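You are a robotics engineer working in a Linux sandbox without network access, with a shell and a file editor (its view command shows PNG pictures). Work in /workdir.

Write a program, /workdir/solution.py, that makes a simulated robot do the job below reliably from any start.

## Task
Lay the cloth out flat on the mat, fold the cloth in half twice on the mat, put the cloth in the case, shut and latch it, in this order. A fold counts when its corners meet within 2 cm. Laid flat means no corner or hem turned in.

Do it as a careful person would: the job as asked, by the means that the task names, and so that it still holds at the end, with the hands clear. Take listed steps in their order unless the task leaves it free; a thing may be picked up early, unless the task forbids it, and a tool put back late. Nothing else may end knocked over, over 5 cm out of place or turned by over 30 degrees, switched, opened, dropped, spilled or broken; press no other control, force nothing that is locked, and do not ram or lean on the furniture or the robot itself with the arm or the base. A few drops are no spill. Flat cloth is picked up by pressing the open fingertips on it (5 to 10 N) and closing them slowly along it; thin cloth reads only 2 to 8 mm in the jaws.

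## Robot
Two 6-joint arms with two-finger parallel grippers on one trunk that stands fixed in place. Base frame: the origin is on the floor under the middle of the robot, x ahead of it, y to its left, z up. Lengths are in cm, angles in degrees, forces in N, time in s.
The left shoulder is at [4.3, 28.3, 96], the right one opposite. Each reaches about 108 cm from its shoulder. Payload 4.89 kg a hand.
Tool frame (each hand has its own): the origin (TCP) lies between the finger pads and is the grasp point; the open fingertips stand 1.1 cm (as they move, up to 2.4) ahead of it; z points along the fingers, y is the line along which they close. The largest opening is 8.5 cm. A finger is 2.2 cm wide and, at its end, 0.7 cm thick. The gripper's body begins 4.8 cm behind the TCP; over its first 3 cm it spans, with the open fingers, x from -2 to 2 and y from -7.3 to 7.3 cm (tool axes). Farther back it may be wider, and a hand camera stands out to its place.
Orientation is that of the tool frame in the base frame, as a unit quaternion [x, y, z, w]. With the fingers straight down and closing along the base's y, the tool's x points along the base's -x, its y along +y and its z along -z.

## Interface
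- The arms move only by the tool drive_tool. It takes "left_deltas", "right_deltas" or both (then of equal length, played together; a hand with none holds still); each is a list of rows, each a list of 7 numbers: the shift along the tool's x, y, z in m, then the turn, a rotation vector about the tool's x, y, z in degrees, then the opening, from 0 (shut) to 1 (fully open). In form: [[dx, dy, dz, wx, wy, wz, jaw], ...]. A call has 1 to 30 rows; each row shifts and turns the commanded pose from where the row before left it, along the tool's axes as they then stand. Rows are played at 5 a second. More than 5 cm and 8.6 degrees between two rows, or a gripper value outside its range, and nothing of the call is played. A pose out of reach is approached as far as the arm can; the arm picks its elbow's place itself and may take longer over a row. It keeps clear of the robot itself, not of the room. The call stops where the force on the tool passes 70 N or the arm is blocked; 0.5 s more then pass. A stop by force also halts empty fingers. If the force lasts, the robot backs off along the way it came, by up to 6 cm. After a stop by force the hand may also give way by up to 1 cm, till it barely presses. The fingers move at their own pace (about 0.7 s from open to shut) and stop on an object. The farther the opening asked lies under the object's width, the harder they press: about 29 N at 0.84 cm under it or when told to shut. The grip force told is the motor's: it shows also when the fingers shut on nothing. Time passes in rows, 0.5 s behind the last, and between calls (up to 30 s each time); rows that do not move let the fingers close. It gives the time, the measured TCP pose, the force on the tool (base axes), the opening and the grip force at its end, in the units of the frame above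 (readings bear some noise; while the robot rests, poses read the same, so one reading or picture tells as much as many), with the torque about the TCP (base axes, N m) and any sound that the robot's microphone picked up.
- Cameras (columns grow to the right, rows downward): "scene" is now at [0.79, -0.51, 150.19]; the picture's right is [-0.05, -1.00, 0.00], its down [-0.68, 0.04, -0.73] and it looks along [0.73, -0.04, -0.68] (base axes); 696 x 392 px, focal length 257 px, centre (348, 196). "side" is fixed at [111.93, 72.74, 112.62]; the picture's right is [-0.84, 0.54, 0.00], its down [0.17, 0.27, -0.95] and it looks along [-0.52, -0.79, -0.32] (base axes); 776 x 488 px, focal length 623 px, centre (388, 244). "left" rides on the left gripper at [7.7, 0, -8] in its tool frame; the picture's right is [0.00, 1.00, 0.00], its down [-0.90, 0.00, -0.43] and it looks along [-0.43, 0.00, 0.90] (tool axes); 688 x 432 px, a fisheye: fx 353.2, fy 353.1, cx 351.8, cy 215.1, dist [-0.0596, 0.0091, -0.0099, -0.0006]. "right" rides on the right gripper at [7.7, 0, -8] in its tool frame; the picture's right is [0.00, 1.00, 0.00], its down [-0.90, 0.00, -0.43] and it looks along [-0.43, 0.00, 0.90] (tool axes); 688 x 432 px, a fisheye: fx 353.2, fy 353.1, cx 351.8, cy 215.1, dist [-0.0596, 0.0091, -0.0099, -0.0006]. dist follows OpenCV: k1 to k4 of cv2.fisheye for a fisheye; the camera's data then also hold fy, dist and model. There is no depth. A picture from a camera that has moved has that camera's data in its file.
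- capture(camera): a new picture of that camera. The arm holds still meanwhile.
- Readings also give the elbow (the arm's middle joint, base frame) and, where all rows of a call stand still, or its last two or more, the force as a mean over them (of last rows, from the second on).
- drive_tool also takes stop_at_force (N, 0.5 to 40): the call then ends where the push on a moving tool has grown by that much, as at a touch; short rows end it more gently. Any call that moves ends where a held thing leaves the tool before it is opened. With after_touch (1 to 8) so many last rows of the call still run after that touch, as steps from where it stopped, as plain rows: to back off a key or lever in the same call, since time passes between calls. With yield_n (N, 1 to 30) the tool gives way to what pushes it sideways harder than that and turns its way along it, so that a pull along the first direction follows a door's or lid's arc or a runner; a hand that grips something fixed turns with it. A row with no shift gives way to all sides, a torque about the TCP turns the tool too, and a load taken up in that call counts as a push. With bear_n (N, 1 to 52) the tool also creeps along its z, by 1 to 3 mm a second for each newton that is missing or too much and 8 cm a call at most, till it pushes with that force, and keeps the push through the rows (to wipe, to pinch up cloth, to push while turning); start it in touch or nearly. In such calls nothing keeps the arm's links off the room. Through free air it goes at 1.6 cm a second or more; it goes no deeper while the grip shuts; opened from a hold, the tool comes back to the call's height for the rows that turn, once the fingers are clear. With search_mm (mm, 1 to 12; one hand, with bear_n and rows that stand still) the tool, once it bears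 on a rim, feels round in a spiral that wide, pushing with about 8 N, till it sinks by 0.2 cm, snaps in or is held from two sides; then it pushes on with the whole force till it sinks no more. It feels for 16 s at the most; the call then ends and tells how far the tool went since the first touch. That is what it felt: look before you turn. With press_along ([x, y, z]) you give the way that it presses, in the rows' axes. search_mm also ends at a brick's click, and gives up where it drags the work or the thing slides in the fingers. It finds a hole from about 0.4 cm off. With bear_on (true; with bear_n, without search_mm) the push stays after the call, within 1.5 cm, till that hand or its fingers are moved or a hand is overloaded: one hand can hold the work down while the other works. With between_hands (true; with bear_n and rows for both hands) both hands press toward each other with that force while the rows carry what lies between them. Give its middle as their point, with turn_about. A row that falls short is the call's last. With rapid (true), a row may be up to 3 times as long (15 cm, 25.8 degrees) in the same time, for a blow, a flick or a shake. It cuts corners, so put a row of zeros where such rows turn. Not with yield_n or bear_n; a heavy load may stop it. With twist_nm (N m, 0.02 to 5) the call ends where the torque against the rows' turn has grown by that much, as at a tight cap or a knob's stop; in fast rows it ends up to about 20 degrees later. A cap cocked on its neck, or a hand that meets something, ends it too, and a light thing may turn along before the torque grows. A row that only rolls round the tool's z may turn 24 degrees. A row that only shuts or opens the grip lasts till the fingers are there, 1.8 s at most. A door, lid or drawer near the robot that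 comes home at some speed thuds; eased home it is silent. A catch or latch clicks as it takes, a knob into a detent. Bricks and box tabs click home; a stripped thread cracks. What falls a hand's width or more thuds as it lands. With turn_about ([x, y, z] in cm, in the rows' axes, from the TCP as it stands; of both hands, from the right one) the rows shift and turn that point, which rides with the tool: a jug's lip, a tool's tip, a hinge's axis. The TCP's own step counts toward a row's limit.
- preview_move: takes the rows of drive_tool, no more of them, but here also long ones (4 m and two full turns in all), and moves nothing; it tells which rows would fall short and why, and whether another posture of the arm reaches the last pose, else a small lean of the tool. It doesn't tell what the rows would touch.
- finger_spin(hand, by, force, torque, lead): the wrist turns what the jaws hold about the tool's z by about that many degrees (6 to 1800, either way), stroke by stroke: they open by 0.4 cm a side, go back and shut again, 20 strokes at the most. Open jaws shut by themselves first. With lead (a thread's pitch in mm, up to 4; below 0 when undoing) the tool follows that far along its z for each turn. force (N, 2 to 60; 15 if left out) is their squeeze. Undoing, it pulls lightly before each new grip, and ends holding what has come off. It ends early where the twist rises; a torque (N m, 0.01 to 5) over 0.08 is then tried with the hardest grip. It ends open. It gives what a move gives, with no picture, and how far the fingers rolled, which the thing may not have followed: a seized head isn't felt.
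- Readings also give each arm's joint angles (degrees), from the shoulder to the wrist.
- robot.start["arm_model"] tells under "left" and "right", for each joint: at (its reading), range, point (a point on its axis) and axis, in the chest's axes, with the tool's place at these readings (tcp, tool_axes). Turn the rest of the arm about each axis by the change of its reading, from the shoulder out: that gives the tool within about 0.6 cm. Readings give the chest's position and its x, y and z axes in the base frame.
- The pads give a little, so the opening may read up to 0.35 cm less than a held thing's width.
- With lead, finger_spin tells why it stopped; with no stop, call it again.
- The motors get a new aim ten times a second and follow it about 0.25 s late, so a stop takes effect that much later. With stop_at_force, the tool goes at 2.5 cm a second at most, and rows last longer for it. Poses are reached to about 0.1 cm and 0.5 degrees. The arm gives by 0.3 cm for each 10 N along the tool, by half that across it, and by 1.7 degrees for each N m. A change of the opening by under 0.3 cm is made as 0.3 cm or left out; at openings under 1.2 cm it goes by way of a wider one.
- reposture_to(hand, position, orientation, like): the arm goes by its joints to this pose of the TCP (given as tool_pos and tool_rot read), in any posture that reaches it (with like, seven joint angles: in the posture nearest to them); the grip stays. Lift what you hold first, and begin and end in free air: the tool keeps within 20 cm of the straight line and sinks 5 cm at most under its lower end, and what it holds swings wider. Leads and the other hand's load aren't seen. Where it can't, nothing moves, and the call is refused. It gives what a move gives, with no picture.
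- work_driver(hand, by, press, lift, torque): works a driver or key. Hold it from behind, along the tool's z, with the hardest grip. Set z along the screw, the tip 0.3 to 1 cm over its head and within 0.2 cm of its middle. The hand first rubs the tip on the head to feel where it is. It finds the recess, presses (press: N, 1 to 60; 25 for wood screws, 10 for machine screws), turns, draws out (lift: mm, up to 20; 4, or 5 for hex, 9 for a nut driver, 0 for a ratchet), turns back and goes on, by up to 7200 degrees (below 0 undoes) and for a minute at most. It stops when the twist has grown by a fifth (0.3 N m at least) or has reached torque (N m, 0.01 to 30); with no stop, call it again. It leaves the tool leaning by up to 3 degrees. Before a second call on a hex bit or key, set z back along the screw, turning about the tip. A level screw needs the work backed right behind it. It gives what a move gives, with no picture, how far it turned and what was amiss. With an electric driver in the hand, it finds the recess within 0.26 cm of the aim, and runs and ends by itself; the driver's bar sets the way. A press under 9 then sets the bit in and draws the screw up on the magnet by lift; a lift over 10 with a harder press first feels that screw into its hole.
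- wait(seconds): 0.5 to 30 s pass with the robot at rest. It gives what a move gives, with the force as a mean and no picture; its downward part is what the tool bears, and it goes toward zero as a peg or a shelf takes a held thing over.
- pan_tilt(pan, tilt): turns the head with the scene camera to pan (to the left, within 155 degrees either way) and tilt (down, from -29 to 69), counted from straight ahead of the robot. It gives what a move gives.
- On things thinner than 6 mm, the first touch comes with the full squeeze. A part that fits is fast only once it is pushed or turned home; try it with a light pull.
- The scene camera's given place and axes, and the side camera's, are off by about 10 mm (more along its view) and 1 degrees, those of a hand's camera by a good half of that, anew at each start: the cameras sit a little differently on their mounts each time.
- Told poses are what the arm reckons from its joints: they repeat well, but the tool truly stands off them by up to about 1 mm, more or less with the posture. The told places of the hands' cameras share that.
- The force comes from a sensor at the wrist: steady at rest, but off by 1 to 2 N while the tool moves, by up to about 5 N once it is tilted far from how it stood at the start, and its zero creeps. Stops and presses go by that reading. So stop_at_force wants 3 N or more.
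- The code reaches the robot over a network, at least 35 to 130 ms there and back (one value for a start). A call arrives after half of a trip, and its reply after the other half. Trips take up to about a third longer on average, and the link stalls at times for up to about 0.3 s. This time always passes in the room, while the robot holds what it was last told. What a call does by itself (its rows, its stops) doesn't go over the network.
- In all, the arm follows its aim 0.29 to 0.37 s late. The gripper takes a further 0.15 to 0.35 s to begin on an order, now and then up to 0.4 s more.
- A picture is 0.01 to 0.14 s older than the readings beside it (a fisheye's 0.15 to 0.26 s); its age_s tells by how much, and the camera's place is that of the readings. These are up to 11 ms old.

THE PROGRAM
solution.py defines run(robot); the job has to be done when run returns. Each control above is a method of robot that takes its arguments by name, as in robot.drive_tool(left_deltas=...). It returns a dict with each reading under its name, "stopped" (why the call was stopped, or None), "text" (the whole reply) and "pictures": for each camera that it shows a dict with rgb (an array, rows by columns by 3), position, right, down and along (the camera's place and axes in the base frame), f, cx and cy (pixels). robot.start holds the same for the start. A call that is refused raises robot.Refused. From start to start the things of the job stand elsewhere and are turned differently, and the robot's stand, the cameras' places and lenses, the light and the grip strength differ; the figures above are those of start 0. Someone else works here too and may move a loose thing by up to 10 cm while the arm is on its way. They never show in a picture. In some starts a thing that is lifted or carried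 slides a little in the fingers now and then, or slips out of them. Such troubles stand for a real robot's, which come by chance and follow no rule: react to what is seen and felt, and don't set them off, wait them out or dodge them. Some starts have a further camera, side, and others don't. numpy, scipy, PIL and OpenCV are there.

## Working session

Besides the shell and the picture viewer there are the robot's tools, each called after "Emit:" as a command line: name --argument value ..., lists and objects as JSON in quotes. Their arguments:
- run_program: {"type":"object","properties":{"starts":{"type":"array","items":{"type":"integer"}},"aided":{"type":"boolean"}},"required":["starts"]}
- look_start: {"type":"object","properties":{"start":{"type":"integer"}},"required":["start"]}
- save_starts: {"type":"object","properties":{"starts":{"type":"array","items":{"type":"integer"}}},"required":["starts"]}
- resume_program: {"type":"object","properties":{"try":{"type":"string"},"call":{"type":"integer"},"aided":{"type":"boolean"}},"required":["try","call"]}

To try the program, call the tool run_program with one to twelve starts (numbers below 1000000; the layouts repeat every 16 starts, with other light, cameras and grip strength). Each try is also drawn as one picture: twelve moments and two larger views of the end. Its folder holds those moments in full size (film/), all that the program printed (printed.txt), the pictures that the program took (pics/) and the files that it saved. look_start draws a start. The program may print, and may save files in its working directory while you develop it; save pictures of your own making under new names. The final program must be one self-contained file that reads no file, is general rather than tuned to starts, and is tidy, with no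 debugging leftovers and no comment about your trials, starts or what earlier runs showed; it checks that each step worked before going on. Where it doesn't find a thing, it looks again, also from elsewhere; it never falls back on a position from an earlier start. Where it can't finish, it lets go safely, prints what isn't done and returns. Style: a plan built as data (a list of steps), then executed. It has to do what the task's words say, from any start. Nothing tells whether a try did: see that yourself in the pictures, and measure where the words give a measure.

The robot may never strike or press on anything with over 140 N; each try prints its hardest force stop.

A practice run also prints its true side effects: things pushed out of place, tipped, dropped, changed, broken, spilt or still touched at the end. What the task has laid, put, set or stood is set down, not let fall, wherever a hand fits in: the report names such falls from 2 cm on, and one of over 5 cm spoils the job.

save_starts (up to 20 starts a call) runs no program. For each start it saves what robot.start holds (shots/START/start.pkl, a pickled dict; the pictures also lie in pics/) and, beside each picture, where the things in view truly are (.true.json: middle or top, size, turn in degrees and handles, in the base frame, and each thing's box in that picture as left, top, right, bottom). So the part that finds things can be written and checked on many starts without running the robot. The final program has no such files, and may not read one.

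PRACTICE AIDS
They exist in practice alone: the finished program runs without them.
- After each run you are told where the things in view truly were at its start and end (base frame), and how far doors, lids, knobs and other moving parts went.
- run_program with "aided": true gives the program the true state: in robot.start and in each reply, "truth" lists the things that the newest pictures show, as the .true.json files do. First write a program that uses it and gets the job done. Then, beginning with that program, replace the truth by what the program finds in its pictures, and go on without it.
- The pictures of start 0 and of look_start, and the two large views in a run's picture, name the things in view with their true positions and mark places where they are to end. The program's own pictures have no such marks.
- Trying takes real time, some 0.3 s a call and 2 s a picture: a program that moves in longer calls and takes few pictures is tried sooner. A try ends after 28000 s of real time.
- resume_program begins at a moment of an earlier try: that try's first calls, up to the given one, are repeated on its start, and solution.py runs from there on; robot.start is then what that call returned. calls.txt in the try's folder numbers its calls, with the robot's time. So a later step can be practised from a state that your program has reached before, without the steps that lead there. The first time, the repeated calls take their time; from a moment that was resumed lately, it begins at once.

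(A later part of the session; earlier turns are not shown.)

```bash
cd /workdir/dev; ls; wc -l p*.py dbg.py; cat p1_geometry.py p2_motion.py
```

```text
base.py
build.py
dbg.py
e30.py
e31.py
e32.py
e33.py
e34.py
e35.py
e36.py
e37.py
e38.py
e39.py
e40.py
e41.py
e42.py
e43.py
e44.py
e45.py
e46.py
e47.py
lib.py
lint.py
mont.py
off.py
old
p1_geometry.py
p2_motion.py
p3_vision.py
p4_survey.py
p5_shape.py
p6_grips.py
p7_spread.py
p8_fold.py
p9_case.py
rows.py
x_common.py
  192 p1_geometry.py
   99 p2_motion.py
  360 p3_vision.py
  130 p4_survey.py
  169 p5_shape.py
  319 p6_grips.py
  136 p7_spread.py
  131 p8_fold.py
  233 p9_case.py
   82 dbg.py
 1851 total
"""Spread a cloth on the mat, fold it twice, put it in the case, shut and latch the case.

Lengths are in cm and angles in degrees, in the robot's base frame.  A hand's pose is the
vector (x, y, z, yaw, lean_x, lean_y): the place of the shut fingertips, the way from the
hand camera to the fingers (they close across it), and how far the fingers lean from straight down.
"""
from dataclasses import dataclass, replace

import cv2
import numpy as np
from scipy.optimize import least_squares
from scipy.spatial.transform import Rotation

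HANDS = ("left", "right")
SIDE = {"left": 1, "right": -1}
OTHER = {"left": "right", "right": "left"}
FULL_OPENING = 8.5
FINGER = 0.7                   # a fingertip's thickness
TIP = 2.5                      # shut fingertips ahead of the TCP
ROW_TIME = 0.2
TABLE_GUESS = 74.0             # only for the first look; the height is then felt


class Trouble(Exception):
    """A step did not come out as it should, and has to be tried again."""


class Rumpled(Trouble):
    """The cloth has lost its shape, and has to be laid out anew."""


# ---------------------------------------------------------------- geometry

def unit(vector):
    vector = np.asarray(vector, float)
    return vector / max(np.linalg.norm(vector), 1e-9)


def heading(angle):
    return np.array([np.cos(np.radians(angle)), np.sin(np.radians(angle))])


def bearing(vector):
    return float(np.degrees(np.arctan2(vector[1], vector[0])))


def wrap(angle, period=360.0):
    return (angle + period / 2) % period - period / 2


def across(vector):
    """The vector turned a quarter turn to the left."""
    return np.array([-vector[1], vector[0]])


def distance(a, b):
    return float(np.linalg.norm(np.asarray(a) - np.asarray(b)))


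def pose(xy, z, yaw=0.0, lean=(0.0, 0.0)):
    return np.array([xy[0], xy[1], z, yaw, lean[0], lean[1]], float)


def shifted(hand_pose, x=0.0, y=0.0, z=0.0):
    return hand_pose + np.array([x, y, z, 0, 0, 0])


def at_height(hand_pose, z):
    return shifted(hand_pose, z=z - hand_pose[2])


def tip_retreat(opening):
    """How far the open fingertips stand behind the shut ones."""
    return 1.4 * (opening / FULL_OPENING) ** 2.3


def lean_matrix(lean):
    return Rotation.from_rotvec([lean[1], -lean[0], 0], degrees=True).as_matrix()


def tool_frame(hand_pose):
    """TCP and tool axes of a pose."""
    c, s = heading(hand_pose[3])
    axes = lean_matrix(hand_pose[4:]) @ np.array([[-c, -s, 0], [-s, c, 0], [0, 0, -1]])
    return hand_pose[:3] - TIP * axes[:, 2], axes


def pose_of(tcp, axes):
    along = axes[:, 2]
    lean = unit(along[:2]) * np.degrees(np.arccos(np.clip(-along[2], -1, 1)))
    upright = lean_matrix(lean).T @ axes
    tip = tcp + TIP * along
    return pose(tip, tip[2], bearing(-upright[:, 0]), lean)


def edge_pose(tip, inward, along, lean, slant=0.0, opening=0.0, roll=0.0):
    """Jaws round a free edge with the lower fingertip at a point; they lean inward and slant along the edge."""
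    c, s = heading(lean)
    down, up, along = np.append(s * inward, -c), np.append(c * inward, s), np.append(along, 0)
    c, s = heading(slant)
    z, x = c * down + s * along, s * down - c * along
    c, s = heading(roll)
    up, x = c * up + s * x, c * x - s * up
    return pose_of(tip + opening / 2 * up + (tip_retreat(opening) - TIP) * z, np.column_stack([x, np.cross(z, x), z]))


def segment_distances(points, a, b):
    share = np.clip((points - a) @ (b - a) / max((b - a) @ (b - a), 1e-9), 0, 1)
    return np.linalg.norm(points - a - share[:, None] * (b - a), axis=1)


def outside_hull(points, corners):
    """How far each point lies outside the corners' convex hull (negative inside)."""
    hull = corners[cv2.convexHull(corners.astype(np.float32), returnPoints=False)[:, 0]]
    edges = np.roll(hull, -1, axis=0) - hull
    normals = np.column_stack([edges[:, 1], -edges[:, 0]])
    normals /= np.maximum(np.linalg.norm(normals, axis=1, keepdims=True), 1e-9)
    return (points @ normals.T - (hull * normals).sum(axis=1)).max(axis=1)


class Arm:
    """Reach and bulk of one arm, worked out from the robot's own model."""

    def __init__(self, hand, start):
        model = start["arm_model"][hand]
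        point, axis = np.array(model["point"]), np.array(model["axis"])
        self.side = SIDE[hand]
        self.base = point[0] + start["chest position"]
        self.upper = np.linalg.norm(np.cross(point[3] - point[1], axis[1]))
        self.fore = np.linalg.norm(np.cross(point[4] - point[3], axis[1]))
        self.offset = abs((point[5] - point[0]) @ axis[1])
        self.wrist = abs((point[6] - point[5]) @ axis[5])
        self.tool = abs((model["tcp"] - point[5]) @ axis[6])

    def joints(self, hand_pose):
        """The arm's heading, and the crossing points of its last three axes."""
        tcp, axes = tool_frame(hand_pose)
        last = tcp - self.tool * axes[:, 2]
        out = (last - self.base)[:2]
        turn = bearing(out) + self.side * np.degrees(np.arcsin(self.offset / np.linalg.norm(out)))
        lateral = np.append(across(heading(turn)), 0)
        middle = last - self.wrist * unit(np.cross(axes[:, 2], lateral))
        return turn, middle + self.side * self.offset * lateral, middle, last

    def slack(self, hand_pose):
        """How much farther the arm could stretch."""
        return self.upper + self.fore - distance(self.joints(hand_pose)[1], self.base)

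    def can_roll(self, hand_pose):
        return abs(hand_pose[3] - self.joints(hand_pose)[0]) < 160 and abs(hand_pose[3]) < 176

    def can_follow(self, route):
        return all(self.slack(step) > 2.0 and self.can_roll(step) for step in route)

    def within_reach(self, hand_pose, way=None):
        """The pose, leant just enough to be reached: outward, or along the given way."""
        outward = unit(hand_pose[:2] - self.base[:2])
        way = outward if way is None else way * np.sign(way @ outward or 1)
        leant = hand_pose.copy()
        for _ in range(55):
            if self.slack(leant) > 2.0:
                break
            leant[4:] += way
        return leant

    def drawn_in(self, hand_pose):
        """The pose, moved toward the shoulder just enough to be reached as it is."""
        step = unit(self.base[:2] - hand_pose[:2])
        while self.slack(hand_pose) <= 2.0:
            hand_pose = shifted(hand_pose, *step)
        return hand_pose

    def clearance(self, hand_pose, points):
        """Least gap between the points and the arm, from the elbow to the gripper's body."""
        _, first, middle, last = self.joints(hand_pose)
        tcp, axes = tool_frame(hand_pose)
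        span = min(distance(first, self.base), self.upper + self.fore - 0.01)
        line = unit(first - self.base)
        part = (span ** 2 + self.upper ** 2 - self.fore ** 2) / (2 * span)
        upward = unit(np.array([0, 0, 1]) - line[2] * line)
        elbow = self.base + part * line + np.sqrt(self.upper ** 2 - part ** 2) * upward
        capsules = [
            (elbow, first, 4.5),
            (first + 2.5 * unit(first - middle), middle, 4.3),
            (middle + 2.5 * unit(middle - last), last, 4.3),
            (last - 2.5 * axes[:, 2], tcp - 12 * axes[:, 2], 4.3),
            (tcp + axes @ (0, -4, -7.5), tcp + axes @ (0, 4, -7.5), 2.8),
            (tcp + axes @ (4, 0, -12), tcp + axes @ (8.5, 0, -9.5), 2.8),
        ]
        return min(segment_distances(points, a, b).min() - radius for a, b, radius in capsules)


# ---------------------------------------------------------------- motion

class Hands:
    """Both hands: their latest readings and their moves."""

    def __init__(self, robot):
        self.robot = robot
        self.reading = robot.start
        self.arm = {hand: Arm(hand, robot.start) for hand in HANDS}
        self.opening = {hand: min(self.width(hand), FULL_OPENING) for hand in HANDS}
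        self.empty = dict.fromkeys(HANDS, 0.0)     # what the jaws read when shut on nothing

    def frame(self, hand):
        return (np.array(self.reading[hand + "_tool_pos"], float),
                Rotation.from_quat(self.reading[hand + "_tool_rot"]).as_matrix())

    def pose(self, hand):
        return pose_of(*self.frame(hand))

    def width(self, hand):
        return self.reading[hand + "_width"]

    def force(self, hand):
        return np.array(self.reading.get(hand + "_mean force", self.reading[hand + "_ft_force"]))

    def thickness(self, hand):
        return self.width(hand) - self.empty[hand]

    def holds(self, hand):
        return self.opening[hand] == 0 and self.thickness(hand) > 0.055

    def heard(self, sound):
        return any(line.startswith("heard") and sound in line for line in self.reading["text"].splitlines())

    def wait(self, seconds=0.5):
        self.reading = self.robot.wait(seconds=seconds)

    def play(self, tracks, openings=None, **options):
        """Drive the hands through equally long lists of poses; tell why that stopped, if it did."""
        rows = {}
        for hand, track in tracks.items():
            widths = np.broadcast_to((openings or self.opening).get(hand, self.opening[hand]), len(track))
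            tcp, axes = self.frame(hand)
            rows[hand] = []
            for step, width in zip(track, widths):
                new_tcp, new_axes = tool_frame(step)
                turn = Rotation.from_matrix(axes.T @ new_axes).as_rotvec(degrees=True)
                row = [*(axes.T @ (new_tcp - tcp) / 100), *turn, width / FULL_OPENING]
                rows[hand].append([float(value) for value in row])
                tcp, axes = new_tcp, new_axes
            self.opening[hand] = float(widths[-1])
        for first in range(0, len(track), 30):
            deltas = {hand + "_deltas": part[first:first + 30] for hand, part in rows.items()}
            self.reading = self.robot.drive_tool(**deltas, **options)
            DBG.drive(self, options)  #DBG
            if self.reading["stopped"]:
                return self.reading["stopped"]
        return None

    def trace(self, routes, speed=18.0, openings=None, **options):
        """Move smoothly from where the hands are through their routes (as many poses each)."""
        knots = {hand: np.array([self.pose(hand), *route]) for hand, route in routes.items()}
        legs = 1e-3
        for route in knots.values():
            steps = np.diff(route, axis=0)
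            turn = np.abs(steps[:, 3]) + np.linalg.norm(steps[:, 4:], axis=1)
            legs = np.maximum(legs, np.maximum(np.linalg.norm(steps[:, :3], axis=1) / speed, turn / 36))
        times = np.concatenate([[0], np.cumsum(legs)])
        count = int(np.ceil(times[-1] / ROW_TIME))
        pace = np.array([0.35, 0.7] + [1] * (count - 2) + [0.7, 0.35] if count > 2 else [1] * count)
        moments = np.cumsum(pace) / pace.sum() * times[-1]
        tracks = {hand: np.column_stack([np.interp(moments, times, column) for column in route.T])
                  for hand, route in knots.items()}
        return self.play(tracks, openings, **options)

    def go(self, routes, speed=18.0, openings=None):
        """Move through free air, leaning where the reach needs it, and make sure of arriving."""
        routes = {hand: [self.arm[hand].within_reach(step) for step in np.atleast_2d(route)]
                  for hand, route in routes.items()}
        for _ in range(2):
            stopped = self.trace(routes, speed, openings)
            if stopped and "left the tool" in stopped and all(self.opening[hand] for hand in routes):
                continue
            routes = {hand: route[-1:] for hand, route in routes.items()}
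            short = max(distance(self.pose(hand)[:3], route[0][:3]) for hand, route in routes.items())
            if stopped or not 0.8 < short < 4:
                break
        if stopped or short > 1.5:
            raise Trouble(f"a hand did not get through ({stopped or 'fell short'})")

    def set_opening(self, openings):
        self.play({hand: [self.pose(hand)] for hand in openings}, openings)

    def touch(self, targets, force=4.0):
        """Creep toward the targets until something is felt; tell whether it was."""
        routes = {hand: [target] for hand, target in targets.items()}
        return self.trace(routes, speed=2.5, stop_at_force=force) is not None
```

```bash
cd /workdir/dev; cat p6_grips.py p8_fold.py
```

```text
# ---------------------------------------------------------------- taking hold of the cloth

LAYER = 0.08                   # the cloth's thickness under a fingertip
SCOOP_DEPTH = 3.8              # how much of a crease is bent up into the jaws
FIRM_HOLD = 0.14               # the least that the jaws read on a pinch that will hold
HEM_INSET = 2.2                # from a corner to the middle of the finger that takes its hem
OVERHANG = 3.1                 # how far a hem is drawn over the table's edge
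BRINK_GAP = 0.85               # how far the fingertips stay off that edge
UNHELD = 1.0                   # how much of the overhang stays outside the jaws


class Grip:
    """How the fingers close on the lying cloth; they meet at a point, closing along a way.

    A pinch presses both fingertips on the cloth and takes its top layer alone.  A scoop sets
    one fingertip on the table outside an edge and slides it to the other, which waits on the
    cloth; the hand leans so that both touch, and all layers are bent up into the jaws.
    """

    def __init__(self, job, hand, point, way, width, layers=0):
        self.point, self.way, self.width, self.layers, self.z = point, way, width, layers, job.mat.z
        arm = job.hands.arm[hand]
        options = []
        for self.yaw in wrap(bearing(way) + np.array([90, -90])):
            self.lean = np.zeros(2)
            leans = [arm.within_reach(self.stance(opening), heading(self.yaw)) - self.stance(opening)
                     for opening in (width, 0)]
            self.lean = max(leans, key=np.linalg.norm)[4:]
            if np.linalg.norm(self.lean) < 35 and arm.can_roll(self.stance(0)):
                options.append((abs(self.yaw + (60 if layers else 60 * SIDE[hand])), self.yaw, self.lean))
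        _, self.yaw, self.lean = min(options, key=lambda option: option[0], default=(None, None, None))

    @classmethod
    def scoop(cls, job, hand, edge, inward, layers):
        grip = cls(job, hand, edge + SCOOP_DEPTH * inward, inward, SCOOP_DEPTH + 0.7, layers)
        if grip.yaw is None:
            raise Trouble(f"the cloth is out of the {hand} hand's reach")
        return grip

    def stance(self, opening):
        """The hand's pose while the jaws are so far open."""
        retreat = tip_retreat(opening)
        if not self.layers:
            return pose(self.point, self.z - retreat, self.yaw, self.lean)
        tilt = min(self.layers * LAYER / (opening + FINGER), np.radians(max(4, 2 * self.layers)))
        return pose(self.point - (opening / 2 - retreat * tilt) * self.way,
                    self.z - retreat + (opening / 2 + FINGER) * tilt, self.yaw,
                    self.lean + np.degrees(tilt) * self.way)


def look_closely(job, grips):
    """Bring the hands over their grips; give the silhouette that each one sees there."""
    above = {hand: shifted(grip.stance(grip.width), z=10) for hand, grip in grips.items()}
    openings = dict.fromkeys(grips, 7.0)
    if all(distance(job.hands.pose(hand)[:2], above[hand][:2]) < 6 for hand in grips):
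        job.hands.go(above, openings=openings)
    else:
        job.travel(above, openings)
    views = dict(zip(grips, job.eyes.look(*grips)))
    return {hand: Shape(job, [views[hand]], Grid(grips[hand].point, 20, 0.1)) for hand in grips}


def close_grips(job, grips):
    """Press the fingertips down and close them slowly; tell whether all hands hold the cloth."""
    hands = job.hands
    first = {hand: grip.stance(grip.width) for hand, grip in grips.items()}
    hands.go({hand: [shifted(step, z=3.5), shifted(step, z=0.7)] for hand, step in first.items()},
             openings={hand: grip.width for hand, grip in grips.items()})
    scooping = any(grip.layers for grip in grips.values())
    press = {"bear_n": 20 if scooping else 10, "bear_on": True}
    hands.play({hand: [hands.pose(hand)] * 8 for hand in grips}, **press)
    DBG.log("  landed", [(np.round(hands.pose(k)[2] - first[k][2], 2), hands.reading[k + "_ft_torque"]) for k in grips])  #DBG
    shares = np.maximum(np.linspace(0.9, -0.3, 13), 0)
    tracks = {}
    for hand, grip in grips.items():
        sunk = hands.pose(hand)[2] - first[hand][2]
        sway = (0 if scooping else 0.06) * heading(grip.yaw)    # a row that stood still would wait for the jaws
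        tracks[hand] = [shifted(grip.stance(share * grip.width), *(row % 2 * sway), z=sunk)
                        for row, share in enumerate(shares)]
    hands.play(tracks, {hand: shares * grip.width for hand, grip in grips.items()}, **press)
    hands.trace({hand: [shifted(hands.pose(hand), z=1.5)] for hand in grips}, 6)
    DBG.log("GRIP", [(k, g.layers, g.width, np.round(g.point, 1), hands.width(k), hands.holds(k)) for k, g in grips.items()])  #DBG
    return all(hands.thickness(hand) > 0.1 for hand in grips)


def put_back(job, grips):
    """Undo grips: open the fingers the way they closed, and lift them off."""
    shares = np.linspace(0, 1, 7)
    for hand, grip in grips.items():
        job.hands.go({hand: shifted(grip.stance(0), z=0.4)}, 8)
        press = {} if grip.layers else {"bear_n": 8}
        job.hands.play({hand: [shifted(grip.stance(share * grip.width), z=0.3) for share in shares]},
                       {hand: shares * grip.width}, **press)
        job.hands.go({hand: shifted(job.hands.pose(hand), z=5)})


def pinch_at(job, hand, tip, inward, turn=0):
    """A pinch at a tip, across it or (turned by 45 degrees) along one of its sides; None if out of reach."""
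    point = tip + 3.3 * heading(bearing(inward) - 0.42 * turn)
    grips = (Grip(job, hand, point, heading(bearing(inward) + 90 + turn + twist), 4.3)
             for twist in (0, 25, -25, 50, -50))
    return next((grip for grip in grips if grip.yaw is not None), None)


def take_tip(job, hand, shape, tip, thickest=0.3):
    """Pinch up a jutting tip; try another way after a miss, a slight hold or one that is too thick."""
    hands = job.hands
    inward = shape.inward(tip)
    for turn, limit in zip((45, 0, -45, 45), (thickest, thickest, np.inf, np.inf)):
        grip = pinch_at(job, hand, tip, inward, turn)
        if grip:
            close = look_closely(job, {hand: grip})[hand]
            DBG.top("close", close.grid, job.mat.z, close.views, [tip] + close.tips(), [])  #DBG
            seen = close.tip_near(tip, 3.0)
            tip = close.edge_near(tip, inward) if seen is None else seen
            grip = pinch_at(job, hand, tip, inward, turn)
        if not grip:
            raise Trouble(f"the cloth is out of the {hand} hand's reach")
        DBG.log("TURN", turn)  #DBG
        close_grips(job, {hand: grip})
        if FIRM_HOLD < hands.thickness(hand) < limit:
            return
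        put_back(job, {hand: grip})
    raise Trouble("the fingers did not get hold of the cloth")


def slide_cloth(job, starts, goals):
    """Press both hands' shut fingers on the cloth, slide it over the table and lift them off."""
    hands, mat = job.hands, job.mat

    def stances(points, height):
        line = points["left"] - points["right"]
        return {hand: hem_pose(job, hand, point, height, 0, np.linalg.norm(line) + 4, -across(unit(line)))
                for hand, point in points.items()}

    job.travel(stances(starts, 4), dict.fromkeys(HANDS, 0))
    hands.go(stances(starts, 0.4), 10)
    hands.play({hand: [hands.pose(hand)] * 9 for hand in HANDS}, bear_n=7, bear_on=True)
    hands.trace({hand: [at_height(step, hands.pose(hand)[2])] for hand, step in stances(goals, 0).items()},
                6, bear_n=7, bear_on=True)
    hands.go({hand: shifted(hands.pose(hand), z=5) for hand in HANDS})


def hem_pose(job, hand, point, height, lean, span, inward=None, opening=0.0):
    """One of two hands on a hem; the closer they are, the more they slant apart."""
    inward = heading(job.mat.yaw) if inward is None else inward
    return edge_pose(np.append(point, job.mat.z + height), inward, -SIDE[hand] * across(inward), lean,
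                     np.interp(span, (9, 21), (16, 0)), opening)


def at_brink(job, places, *stations):
    """Routes of both hands before the table's edge, through stations (gap, height, opening)."""
    return {hand: [hem_pose(job, hand, job.mat.place(job.brink - gap, y), height, 65, places["left"] - places["right"],
                            opening=opening) for gap, height, opening in stations] for hand, y in places.items()}


def view_overhang(job, places, inset):
    """Look at a hem that droops over the table's edge; give the y and the overhang so far in from each end."""
    mat, ahead = job.mat, heading(job.mat.yaw)
    job.hands.go({hand: [at_height(job.hands.pose(hand), mat.z + 6), *route]
                  for hand, route in at_brink(job, places, (7, 2, 5)).items()}, 14, dict.fromkeys(HANDS, 5.0))
    seen, overhangs = {}, {}
    for hand, view in zip(HANDS, job.eyes.look(*HANDS)):
        point, outward = mat.place(job.brink, places[hand]), SIDE[hand] * across(ahead)
        close = Shape(job, [view], DrapedGrid(job, point, 16, 0.1), mat.z - 0.1)
        DBG.top("brink", close.grid, mat.z - 0.1, [view], [point])  #DBG
        hem = close.edge_near(point - 2 * ahead, ahead)
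        end = close.edge_near(hem + 1.3 * ahead + inset * outward, -outward)
        x, seen[hand] = mat.local(close.edge_near(end - inset * outward - 1.3 * ahead, ahead))
        overhangs[hand] = job.brink - x
    DBG.cloth("at brink"); DBG.log("places", *[np.round(list(d.values()), 2) for d in (places, seen, overhangs)], "brink", mat.place(job.brink, 0))  #DBG
    return seen, overhangs


def grip_overhang(job, places):
    """Brush the drooping hem up with the lower fingers and take it by its faces, which leaves no crease."""
    hands = job.hands
    hands.go(at_brink(job, places, (4, -3.6, 5), (0.6, -3.6, 5)), 12)
    DBG.cloth("under"); DBG.log("force", hands.force("left"), hands.force("right"))  #DBG
    hands.go(at_brink(job, places, (0.6, -2.2, 5), (1.7, -0.6, 5), (BRINK_GAP, -0.2, 5)), 4)
    DBG.photo(job, "left"); DBG.cloth("brushed")  #DBG
    openings = 5.0 * np.maximum(np.linspace(1, -0.3, 7), 0)
    hands.play(at_brink(job, places, *[(BRINK_GAP, 0.1, opening) for opening in openings[:-1]]),
               dict.fromkeys(HANDS, openings[1:]))
    hands.go(at_brink(job, places, (0, 2.5, 0)), 8)
    DBG.log("FACE", [round(hands.thickness(h), 2) for h in HANDS], [hands.pose(h)[:3] for h in HANDS]); DBG.cloth("face")  #DBG
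    if not all(map(hands.holds, HANDS)):
        hands.go(at_brink(job, places, (-4, 1.5, 0)), 8)
        slip_off(job, -heading(job.mat.yaw), *HANDS)
        raise Trouble("the fingers did not get hold of the hem")


def take_hem(job, shape, ends, inset=HEM_INSET):
    """Slide the cloth till a hem droops over the table's edge, and take it; give how much each hand holds."""
    mat, along = job.mat, unit(ends[0] - ends[1])
    inward = -across(along)
    starts = {hand: shape.edge_near(end - SIDE[hand] * inset * along, inward) + (OVERHANG + 0.9) * inward
              for hand, end in zip(HANDS, ends)}
    places = {hand: middle_line(job) + SIDE[hand] * (distance(*starts.values()) + 0.3) / 2 for hand in HANDS}
    for _ in range(3):
        slide_cloth(job, starts, {hand: mat.place(job.brink + 0.9, y) for hand, y in places.items()})
        places, overhangs = view_overhang(job, places, inset)
        if min(overhangs.values()) > OVERHANG - 1.0:
            break
        starts = {hand: mat.place(job.brink + 0.9 + max(OVERHANG - overhangs[hand], 0), y) for hand, y in places.items()}
    grip_overhang(job, places)
    return {hand: overhang - UNHELD for hand, overhang in overhangs.items()}


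def take_edges(job, edges, layers, inset=None):
    """Scoop up edges, given by a point and the way inward for each hand, where a close look shows them.

    With an inset, each hand takes its edge so far from the outer end.
    """
    def grips_at(edges):
        return {hand: Grip.scoop(job, hand, point, inward, layers) for hand, (point, inward) in edges.items()}

    seen = {}
    for hand, close in look_closely(job, grips_at(edges)).items():
        point, inward = edges[hand]
        outward = -SIDE[hand] * across(inward)
        if inset:
            point = close.edge_near(point + 1.5 * inward + inset * outward, -outward) - 1.5 * inward - inset * outward
        point = close.edge_near(point, inward)
        DBG.log("  edge", hand, np.round(edges[hand][0], 1), np.round(point - edges[hand][0], 2))  #DBG
        if distance(point, edges[hand][0]) > 2:
            DBG.top("lost", close.grid, job.mat.z, close.views, [point], [])  #DBG
            raise Trouble("the cloth's edge is no longer there")
        seen[hand] = point, inward
    grips = grips_at(seen)
    for _ in range(2):
        if close_grips(job, grips):
            return grips
        put_back(job, grips)
    raise Trouble("the fingers did not get hold of the cloth")


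def carry(job, routes, speed=15.0):
    """Move the cloth, and make sure that it is still held."""
    try:
        job.hands.go(routes, speed)
    except Trouble as trouble:
        raise Rumpled(trouble) from trouble
    if not all(map(job.hands.holds, routes)):
        raise Rumpled("the cloth slipped out of the fingers")


def let_go(job, *hands):
    job.hands.set_opening(dict.fromkeys(hands, 3.0))
    job.hands.go({hand: shifted(job.hands.pose(hand), z=7) for hand in hands}, 10)


def slip_off(job, way, *hands):
    """Open the leaning hands a little and draw them off the laid edge, along a way."""
    job.hands.set_opening(dict.fromkeys(hands, 1.6))
    now = {hand: job.hands.pose(hand) for hand in hands}
    job.hands.go({hand: [shifted(step, *(4 * way), z=0.5), shifted(step, *(5 * way), z=5)]
                  for hand, step in now.items()}, 7)


def iron(job, edges, length):
    """Pin the cloth behind each edge with one fingertip, and stroke the edge flat with the other."""
    hands = job.hands
    starts = {}
    for hand, (edge, inward) in edges.items():
        yaw = wrap(bearing(inward) + 90 + 30 * SIDE[hand], 180) - 30 * SIDE[hand]
        starts[hand] = hands.arm[hand].within_reach(pose(edge + length * inward, job.mat.z, yaw), heading(yaw))
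    job.travel({hand: shifted(start, z=4) for hand, start in starts.items()}, dict.fromkeys(edges, 0))
    hands.go({hand: shifted(start, z=0.7) for hand, start in starts.items()}, 10)
    hands.play({hand: [hands.pose(hand)] * 6 for hand in edges}, bear_n=7)
    openings = np.minimum(np.arange(1, 9) / 7, 1) * (length - 0.3)
    hands.play({hand: [shifted(hands.pose(hand), *(-opening / 2 * inward), z=-tip_retreat(opening))
                       for opening in openings] for hand, (_, inward) in edges.items()},
               dict.fromkeys(edges, openings), bear_n=7)
    hands.go({hand: shifted(hands.pose(hand), z=5) for hand in edges})


def abreast(job, stations, span):
    """Routes for both hands side by side, through stations (x, y, height, lean) over the mat."""
    return {hand: [job.hands.arm[hand].within_reach(
        hem_pose(job, hand, job.mat.place(x, y + SIDE[hand] * span / 2), height, lean, span), heading(job.mat.yaw))
        for x, y, height, lean in stations] for hand in HANDS}


def hang_abreast(job, station, span):
    """Lift the cloth by both hands and swing them side by side to a station."""
    now = {hand: job.hands.pose(hand) for hand in HANDS}
    goal = {hand: route[0] for hand, route in abreast(job, [station], span).items()}
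    line = (now["left"] - now["right"])[:2]
    routes = {hand: [] for hand in HANDS}
    for share in np.linspace(0, 1, 6)[1:]:
        steps = {hand: now[hand] + share * (goal[hand] - now[hand]) for hand in HANDS}
        middle = (steps["left"] + steps["right"])[:2] / 2
        half = heading(bearing(line) + share * wrap(job.mat.yaw + 90 - bearing(line))) / 2
        half *= (1 - share) * np.linalg.norm(line) + share * span
        for hand, step in steps.items():
            z = now[hand][2] + min(2 * share, 1) * (goal[hand][2] - now[hand][2])
            routes[hand].append(pose(middle + SIDE[hand] * half, z, step[3], step[4:]))
    carry(job, routes, 14)


def pull_taut(job, longest):
    """Move the hands apart till the cloth between them is taut; give their span."""
    hands = job.hands
    pull = np.append(across(heading(job.mat.yaw)), np.zeros(4)) * (longest - hand_span(job)) / 2
    hands.touch({hand: hands.pose(hand) + SIDE[hand] * pull for hand in HANDS}, 3.0)
    DBG.log("STRETCHED", round(hand_span(job), 1), hands.width("left"), hands.width("right")); DBG.photo(job)  #DBG
    return hand_span(job) - 0.4


def middle_line(job):
    """The y in the mat's axes about which both hands reach well."""
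    return float(np.clip(-job.mat.centre[1], -4, 12))


def hand_span(job):
    return distance(job.hands.pose("left")[:2], job.hands.pose("right")[:2])


# ---------------------------------------------------------------- folding and stowing

CREASE_INSET = 3.6             # from the strip's end to the finger that scoops its crease
END_INSET = 1.9                # from the strip's side to the finger that takes its end
STOW_HELD = 2.5                # how much of the folded cloth a scoop takes into the jaws


def fold_over(job, held, width):
    """Hang the cloth by the edge that is held, trail half of it onto the mat, and lay that edge on the free one."""
    mat, span, hem = job.mat, hand_span(job), near_line(job)
    far = hem + job.side - 1.5
    hang_abreast(job, (hem + 3, 0, job.side + 1, 0), span)
    carry(job, abreast(job, [(hem - 4, 0, job.side + 0.5, -15)], span), 10)
    DBG.photo(job); DBG.cloth("hanging"); DBG.log("hand z", job.hands.pose("left")[2])  #DBG
    carry(job, abreast(job, [(hem - 3, 0, job.side - 1.5, -20), (hem + 9, 0, job.side - 6, -20), (far - 5, 0, 8, 0),
                             (far, 0, 5, 0)], span), 10)
    carry(job, abreast(job, [(hem + 19, 0, 8.5, 0), (hem + 13, 0, 9.5, 8)], span), 9)

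    views = job.eyes.look(*HANDS)
    lower = Shape(job, views, Grid(mat.place(hem, 0), (14, 44), 0.1))
    ends = lower.quad()[[0, 3]]
    DBG.cloth("half laid"); DBG.log("ends", ends.ravel(), [job.hands.pose(h)[:3] for h in HANDS]); DBG.top("hemboth", lower.grid, mat.z + 0.2, views, ends)  #DBG
    if abs(distance(*ends) - width) > 2.2:
        raise Rumpled("the free edge does not lie straight")
    along, middle = unit(ends[0] - ends[1]), ends.mean(axis=0)
    inward = -across(along)
    dragged = job.side - 1.2 - (far - mat.local(ends)[:, 0])     #DBG
    carry(job, {hand: [hem_pose(job, hand, middle + SIDE[hand] * span / 2 * along + (held[hand] + back) * inward,
                                height, lean, span, inward)
                       for back, height, lean in ((5, 6.5, 38), (1.1, 3.5, 48), (-0.1, 1.5, 50))] for hand in HANDS}, 7)
    DBG.cloth("over"); DBG.log("hands", [job.hands.pose(h)[:3] for h in HANDS])  #DBG
    slip_off(job, -inward, *HANDS)
    DBG.photo(job); DBG.cloth("laid"); DBG.log("held", np.round(list(held.values()), 2), dragged)  #DBG
    job.shape = look_at_cloth(job, middle + job.side / 4 * inward)


def fold_first(job):
    """Fold the near hem onto the far one."""
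    shape = current_shape(job)
    if not lies_flat(job, shape):
        raise Rumpled("the cloth no longer lies flat")
    fold_over(job, take_hem(job, shape, shape.corners()[[0, 3]]), job.side)
    if not lies_folded(job, job.shape, 1):
        raise Rumpled("the first fold is not true")


def turn_strip(job, shape):
    """Carry the strip by its crease through a quarter turn, and lay it with its left end over the table's edge."""
    hands, mat = job.hands, job.mat
    ends = shape.corners()[1:3]
    along = unit(ends[0] - ends[1])
    inward = across(along)
    grips = take_edges(job, {hand: (shape.edge_near(end - SIDE[hand] * CREASE_INSET * along, inward), inward)
                             for hand, end in zip(HANDS, ends)}, 2, CREASE_INSET)
    DBG.cloth("scooped")  #DBG
    points = [grip.point for grip in grips.values()]
    span, first, facing = distance(*points), np.mean(points, axis=0), bearing(across(points[0] - points[1]))
    last = mat.place(job.brink - OVERHANG + CREASE_INSET + span / 2, middle_line(job) + job.side / 4 - SCOOP_DEPTH)
    turn, tail, drop = wrap(mat.yaw - 90 - facing), heading(mat.yaw - 90), job.side / 2 - STOW_HELD

    def route(*stations):
        return {hand: [pose(middle + SIDE[hand] * span / 2 * heading(facing - 90 + share * turn), mat.z + height,
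                            grip.yaw + share * turn) for middle, height, share in stations]
                for hand, grip in grips.items()}

    lifted, hanging = first + 3 * inward, last + (drop + 2) * tail
    carry(job, route((first + inward, 4, 0), (lifted, drop + 2, 0)), 10)
    carry(job, route(*[(lifted + share * (hanging - lifted), drop + 2, share) for share in np.linspace(0, 1, 7)[1:]]), 10)
    DBG.cloth("turned"); DBG.photo(job)  #DBG
    carry(job, route((hanging - 1.5 * tail, drop - 2.5, 1), (last + 4 * tail, 3, 1), (last, 0.8, 1)), 8)
    DBG.cloth("down")  #DBG
    hands.go(route((last - 1.5 * tail, 1.0, 1)), 3, dict.fromkeys(HANDS, 3.0))
    hands.go(route((last - 4 * tail, 1.6, 1), (last - 4.5 * tail, 8, 1)), 6)
    DBG.cloth("released"); DBG.photo(job)  #DBG
    job.rise(*HANDS)


def fold_second(job):
    """Turn the strip end on, and fold its near end onto the far one."""
    shape = current_shape(job)
    if not lies_folded(job, shape, 1):
        raise Rumpled("the cloth no longer lies folded")
    turn_strip(job, shape)
    places = {hand: middle_line(job) + SIDE[hand] * (job.side / 4 - END_INSET) for hand in HANDS}
    job.rest("right")
    job.travel({hand: at_height(route[0], job.mat.z + 12) for hand, route in at_brink(job, places, (7, 2, 5)).items()})
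    places, overhangs = view_overhang(job, places, END_INSET)
    grip_overhang(job, places)
    fold_over(job, {hand: overhang - UNHELD for hand, overhang in overhangs.items()}, job.side / 2)
    if not lies_folded(job, job.shape, 2):
        raise Rumpled("the second fold is not true")


def stow_cloth(job):
    """Scoop up the folded cloth by its last crease and trail it over a side wall into the case."""
    hands = job.hands
    shape = current_shape(job)
    if not lies_folded(job, shape, 2):
        raise Rumpled("the cloth no longer lies folded")
    ends = shape.corners()[1:3]
    inward = across(unit(ends[0] - ends[1]))
    crease = shape.edge_near(ends.mean(axis=0), inward)
    job.rest("left")
    find_case(job)
    case = job.case
    grip = take_edges(job, {"right": (crease, inward)}, 4)["right"]
    DBG.cloth("scooped"); DBG.photo(job, "right")  #DBG
    yaw = wrap(case.yaw - 180)
    tail = heading(bearing(inward) + yaw - grip.yaw)
    drop = job.side / 2 - STOW_HELD

    def inside(back, height, lean=0.0):
        return pose(case.centre + back * tail, case.z + 0.4 + height, yaw, lean * tail)

    carry(job, {"right": [pose(grip.point + ahead * inward, job.mat.z + height, grip.yaw)
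                          for ahead, height in ((1, 4), (4, drop - 1), (5, drop + 3))]}, 8)
    DBG.cloth("hanging"); DBG.photo(job)  #DBG
    entry = inside(CASE_HALF + 3, drop + 3, 10)
    carry(job, {"right": [at_height(hands.pose("right"), job.safe_z - 6), at_height(entry, job.safe_z - 6)]}, 15)
    check_case_in_place(job)
    end = STOW_HELD - job.side / 4 + 0.5
    carry(job, {"right": [entry, inside(5, 9.5, 20), inside(end + 2, 6, 22), inside(end, 2.0, 20)]}, 7)
    DBG.photo(job); DBG.cloth("set down")  #DBG
    hands.set_opening({"right": 2.0})
    hands.go({"right": [inside(end - 1.5, 6, 20), inside(end - 1.5, 11, 10)]}, 7)
    DBG.photo(job)  #DBG
    job.travel({"right": job.view_pose(case.centre, 30, yaw)}, {"right": FULL_OPENING})
    shape = Shape(job, job.eyes.look("right"), Grid(case.centre, 30, 0.15), case.z + 1.0)
    DBG.cloth("stowed"); DBG.top("stowed", shape.grid, case.z + 1, shape.views, [], [case.box_corners()[[0, 2, 6, 4]]]); DBG.log("in case", shape.area, side_lengths(shape.corners()), outside_hull(shape.contour, case.box_corners()[:, :2]).max())  #DBG
    if shape.area < 0.15 * job.side ** 2 or outside_hull(shape.contour, case.box_corners()[:, :2]).max() > 0.5:
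        raise Rumpled("the cloth does not lie in the case")
```

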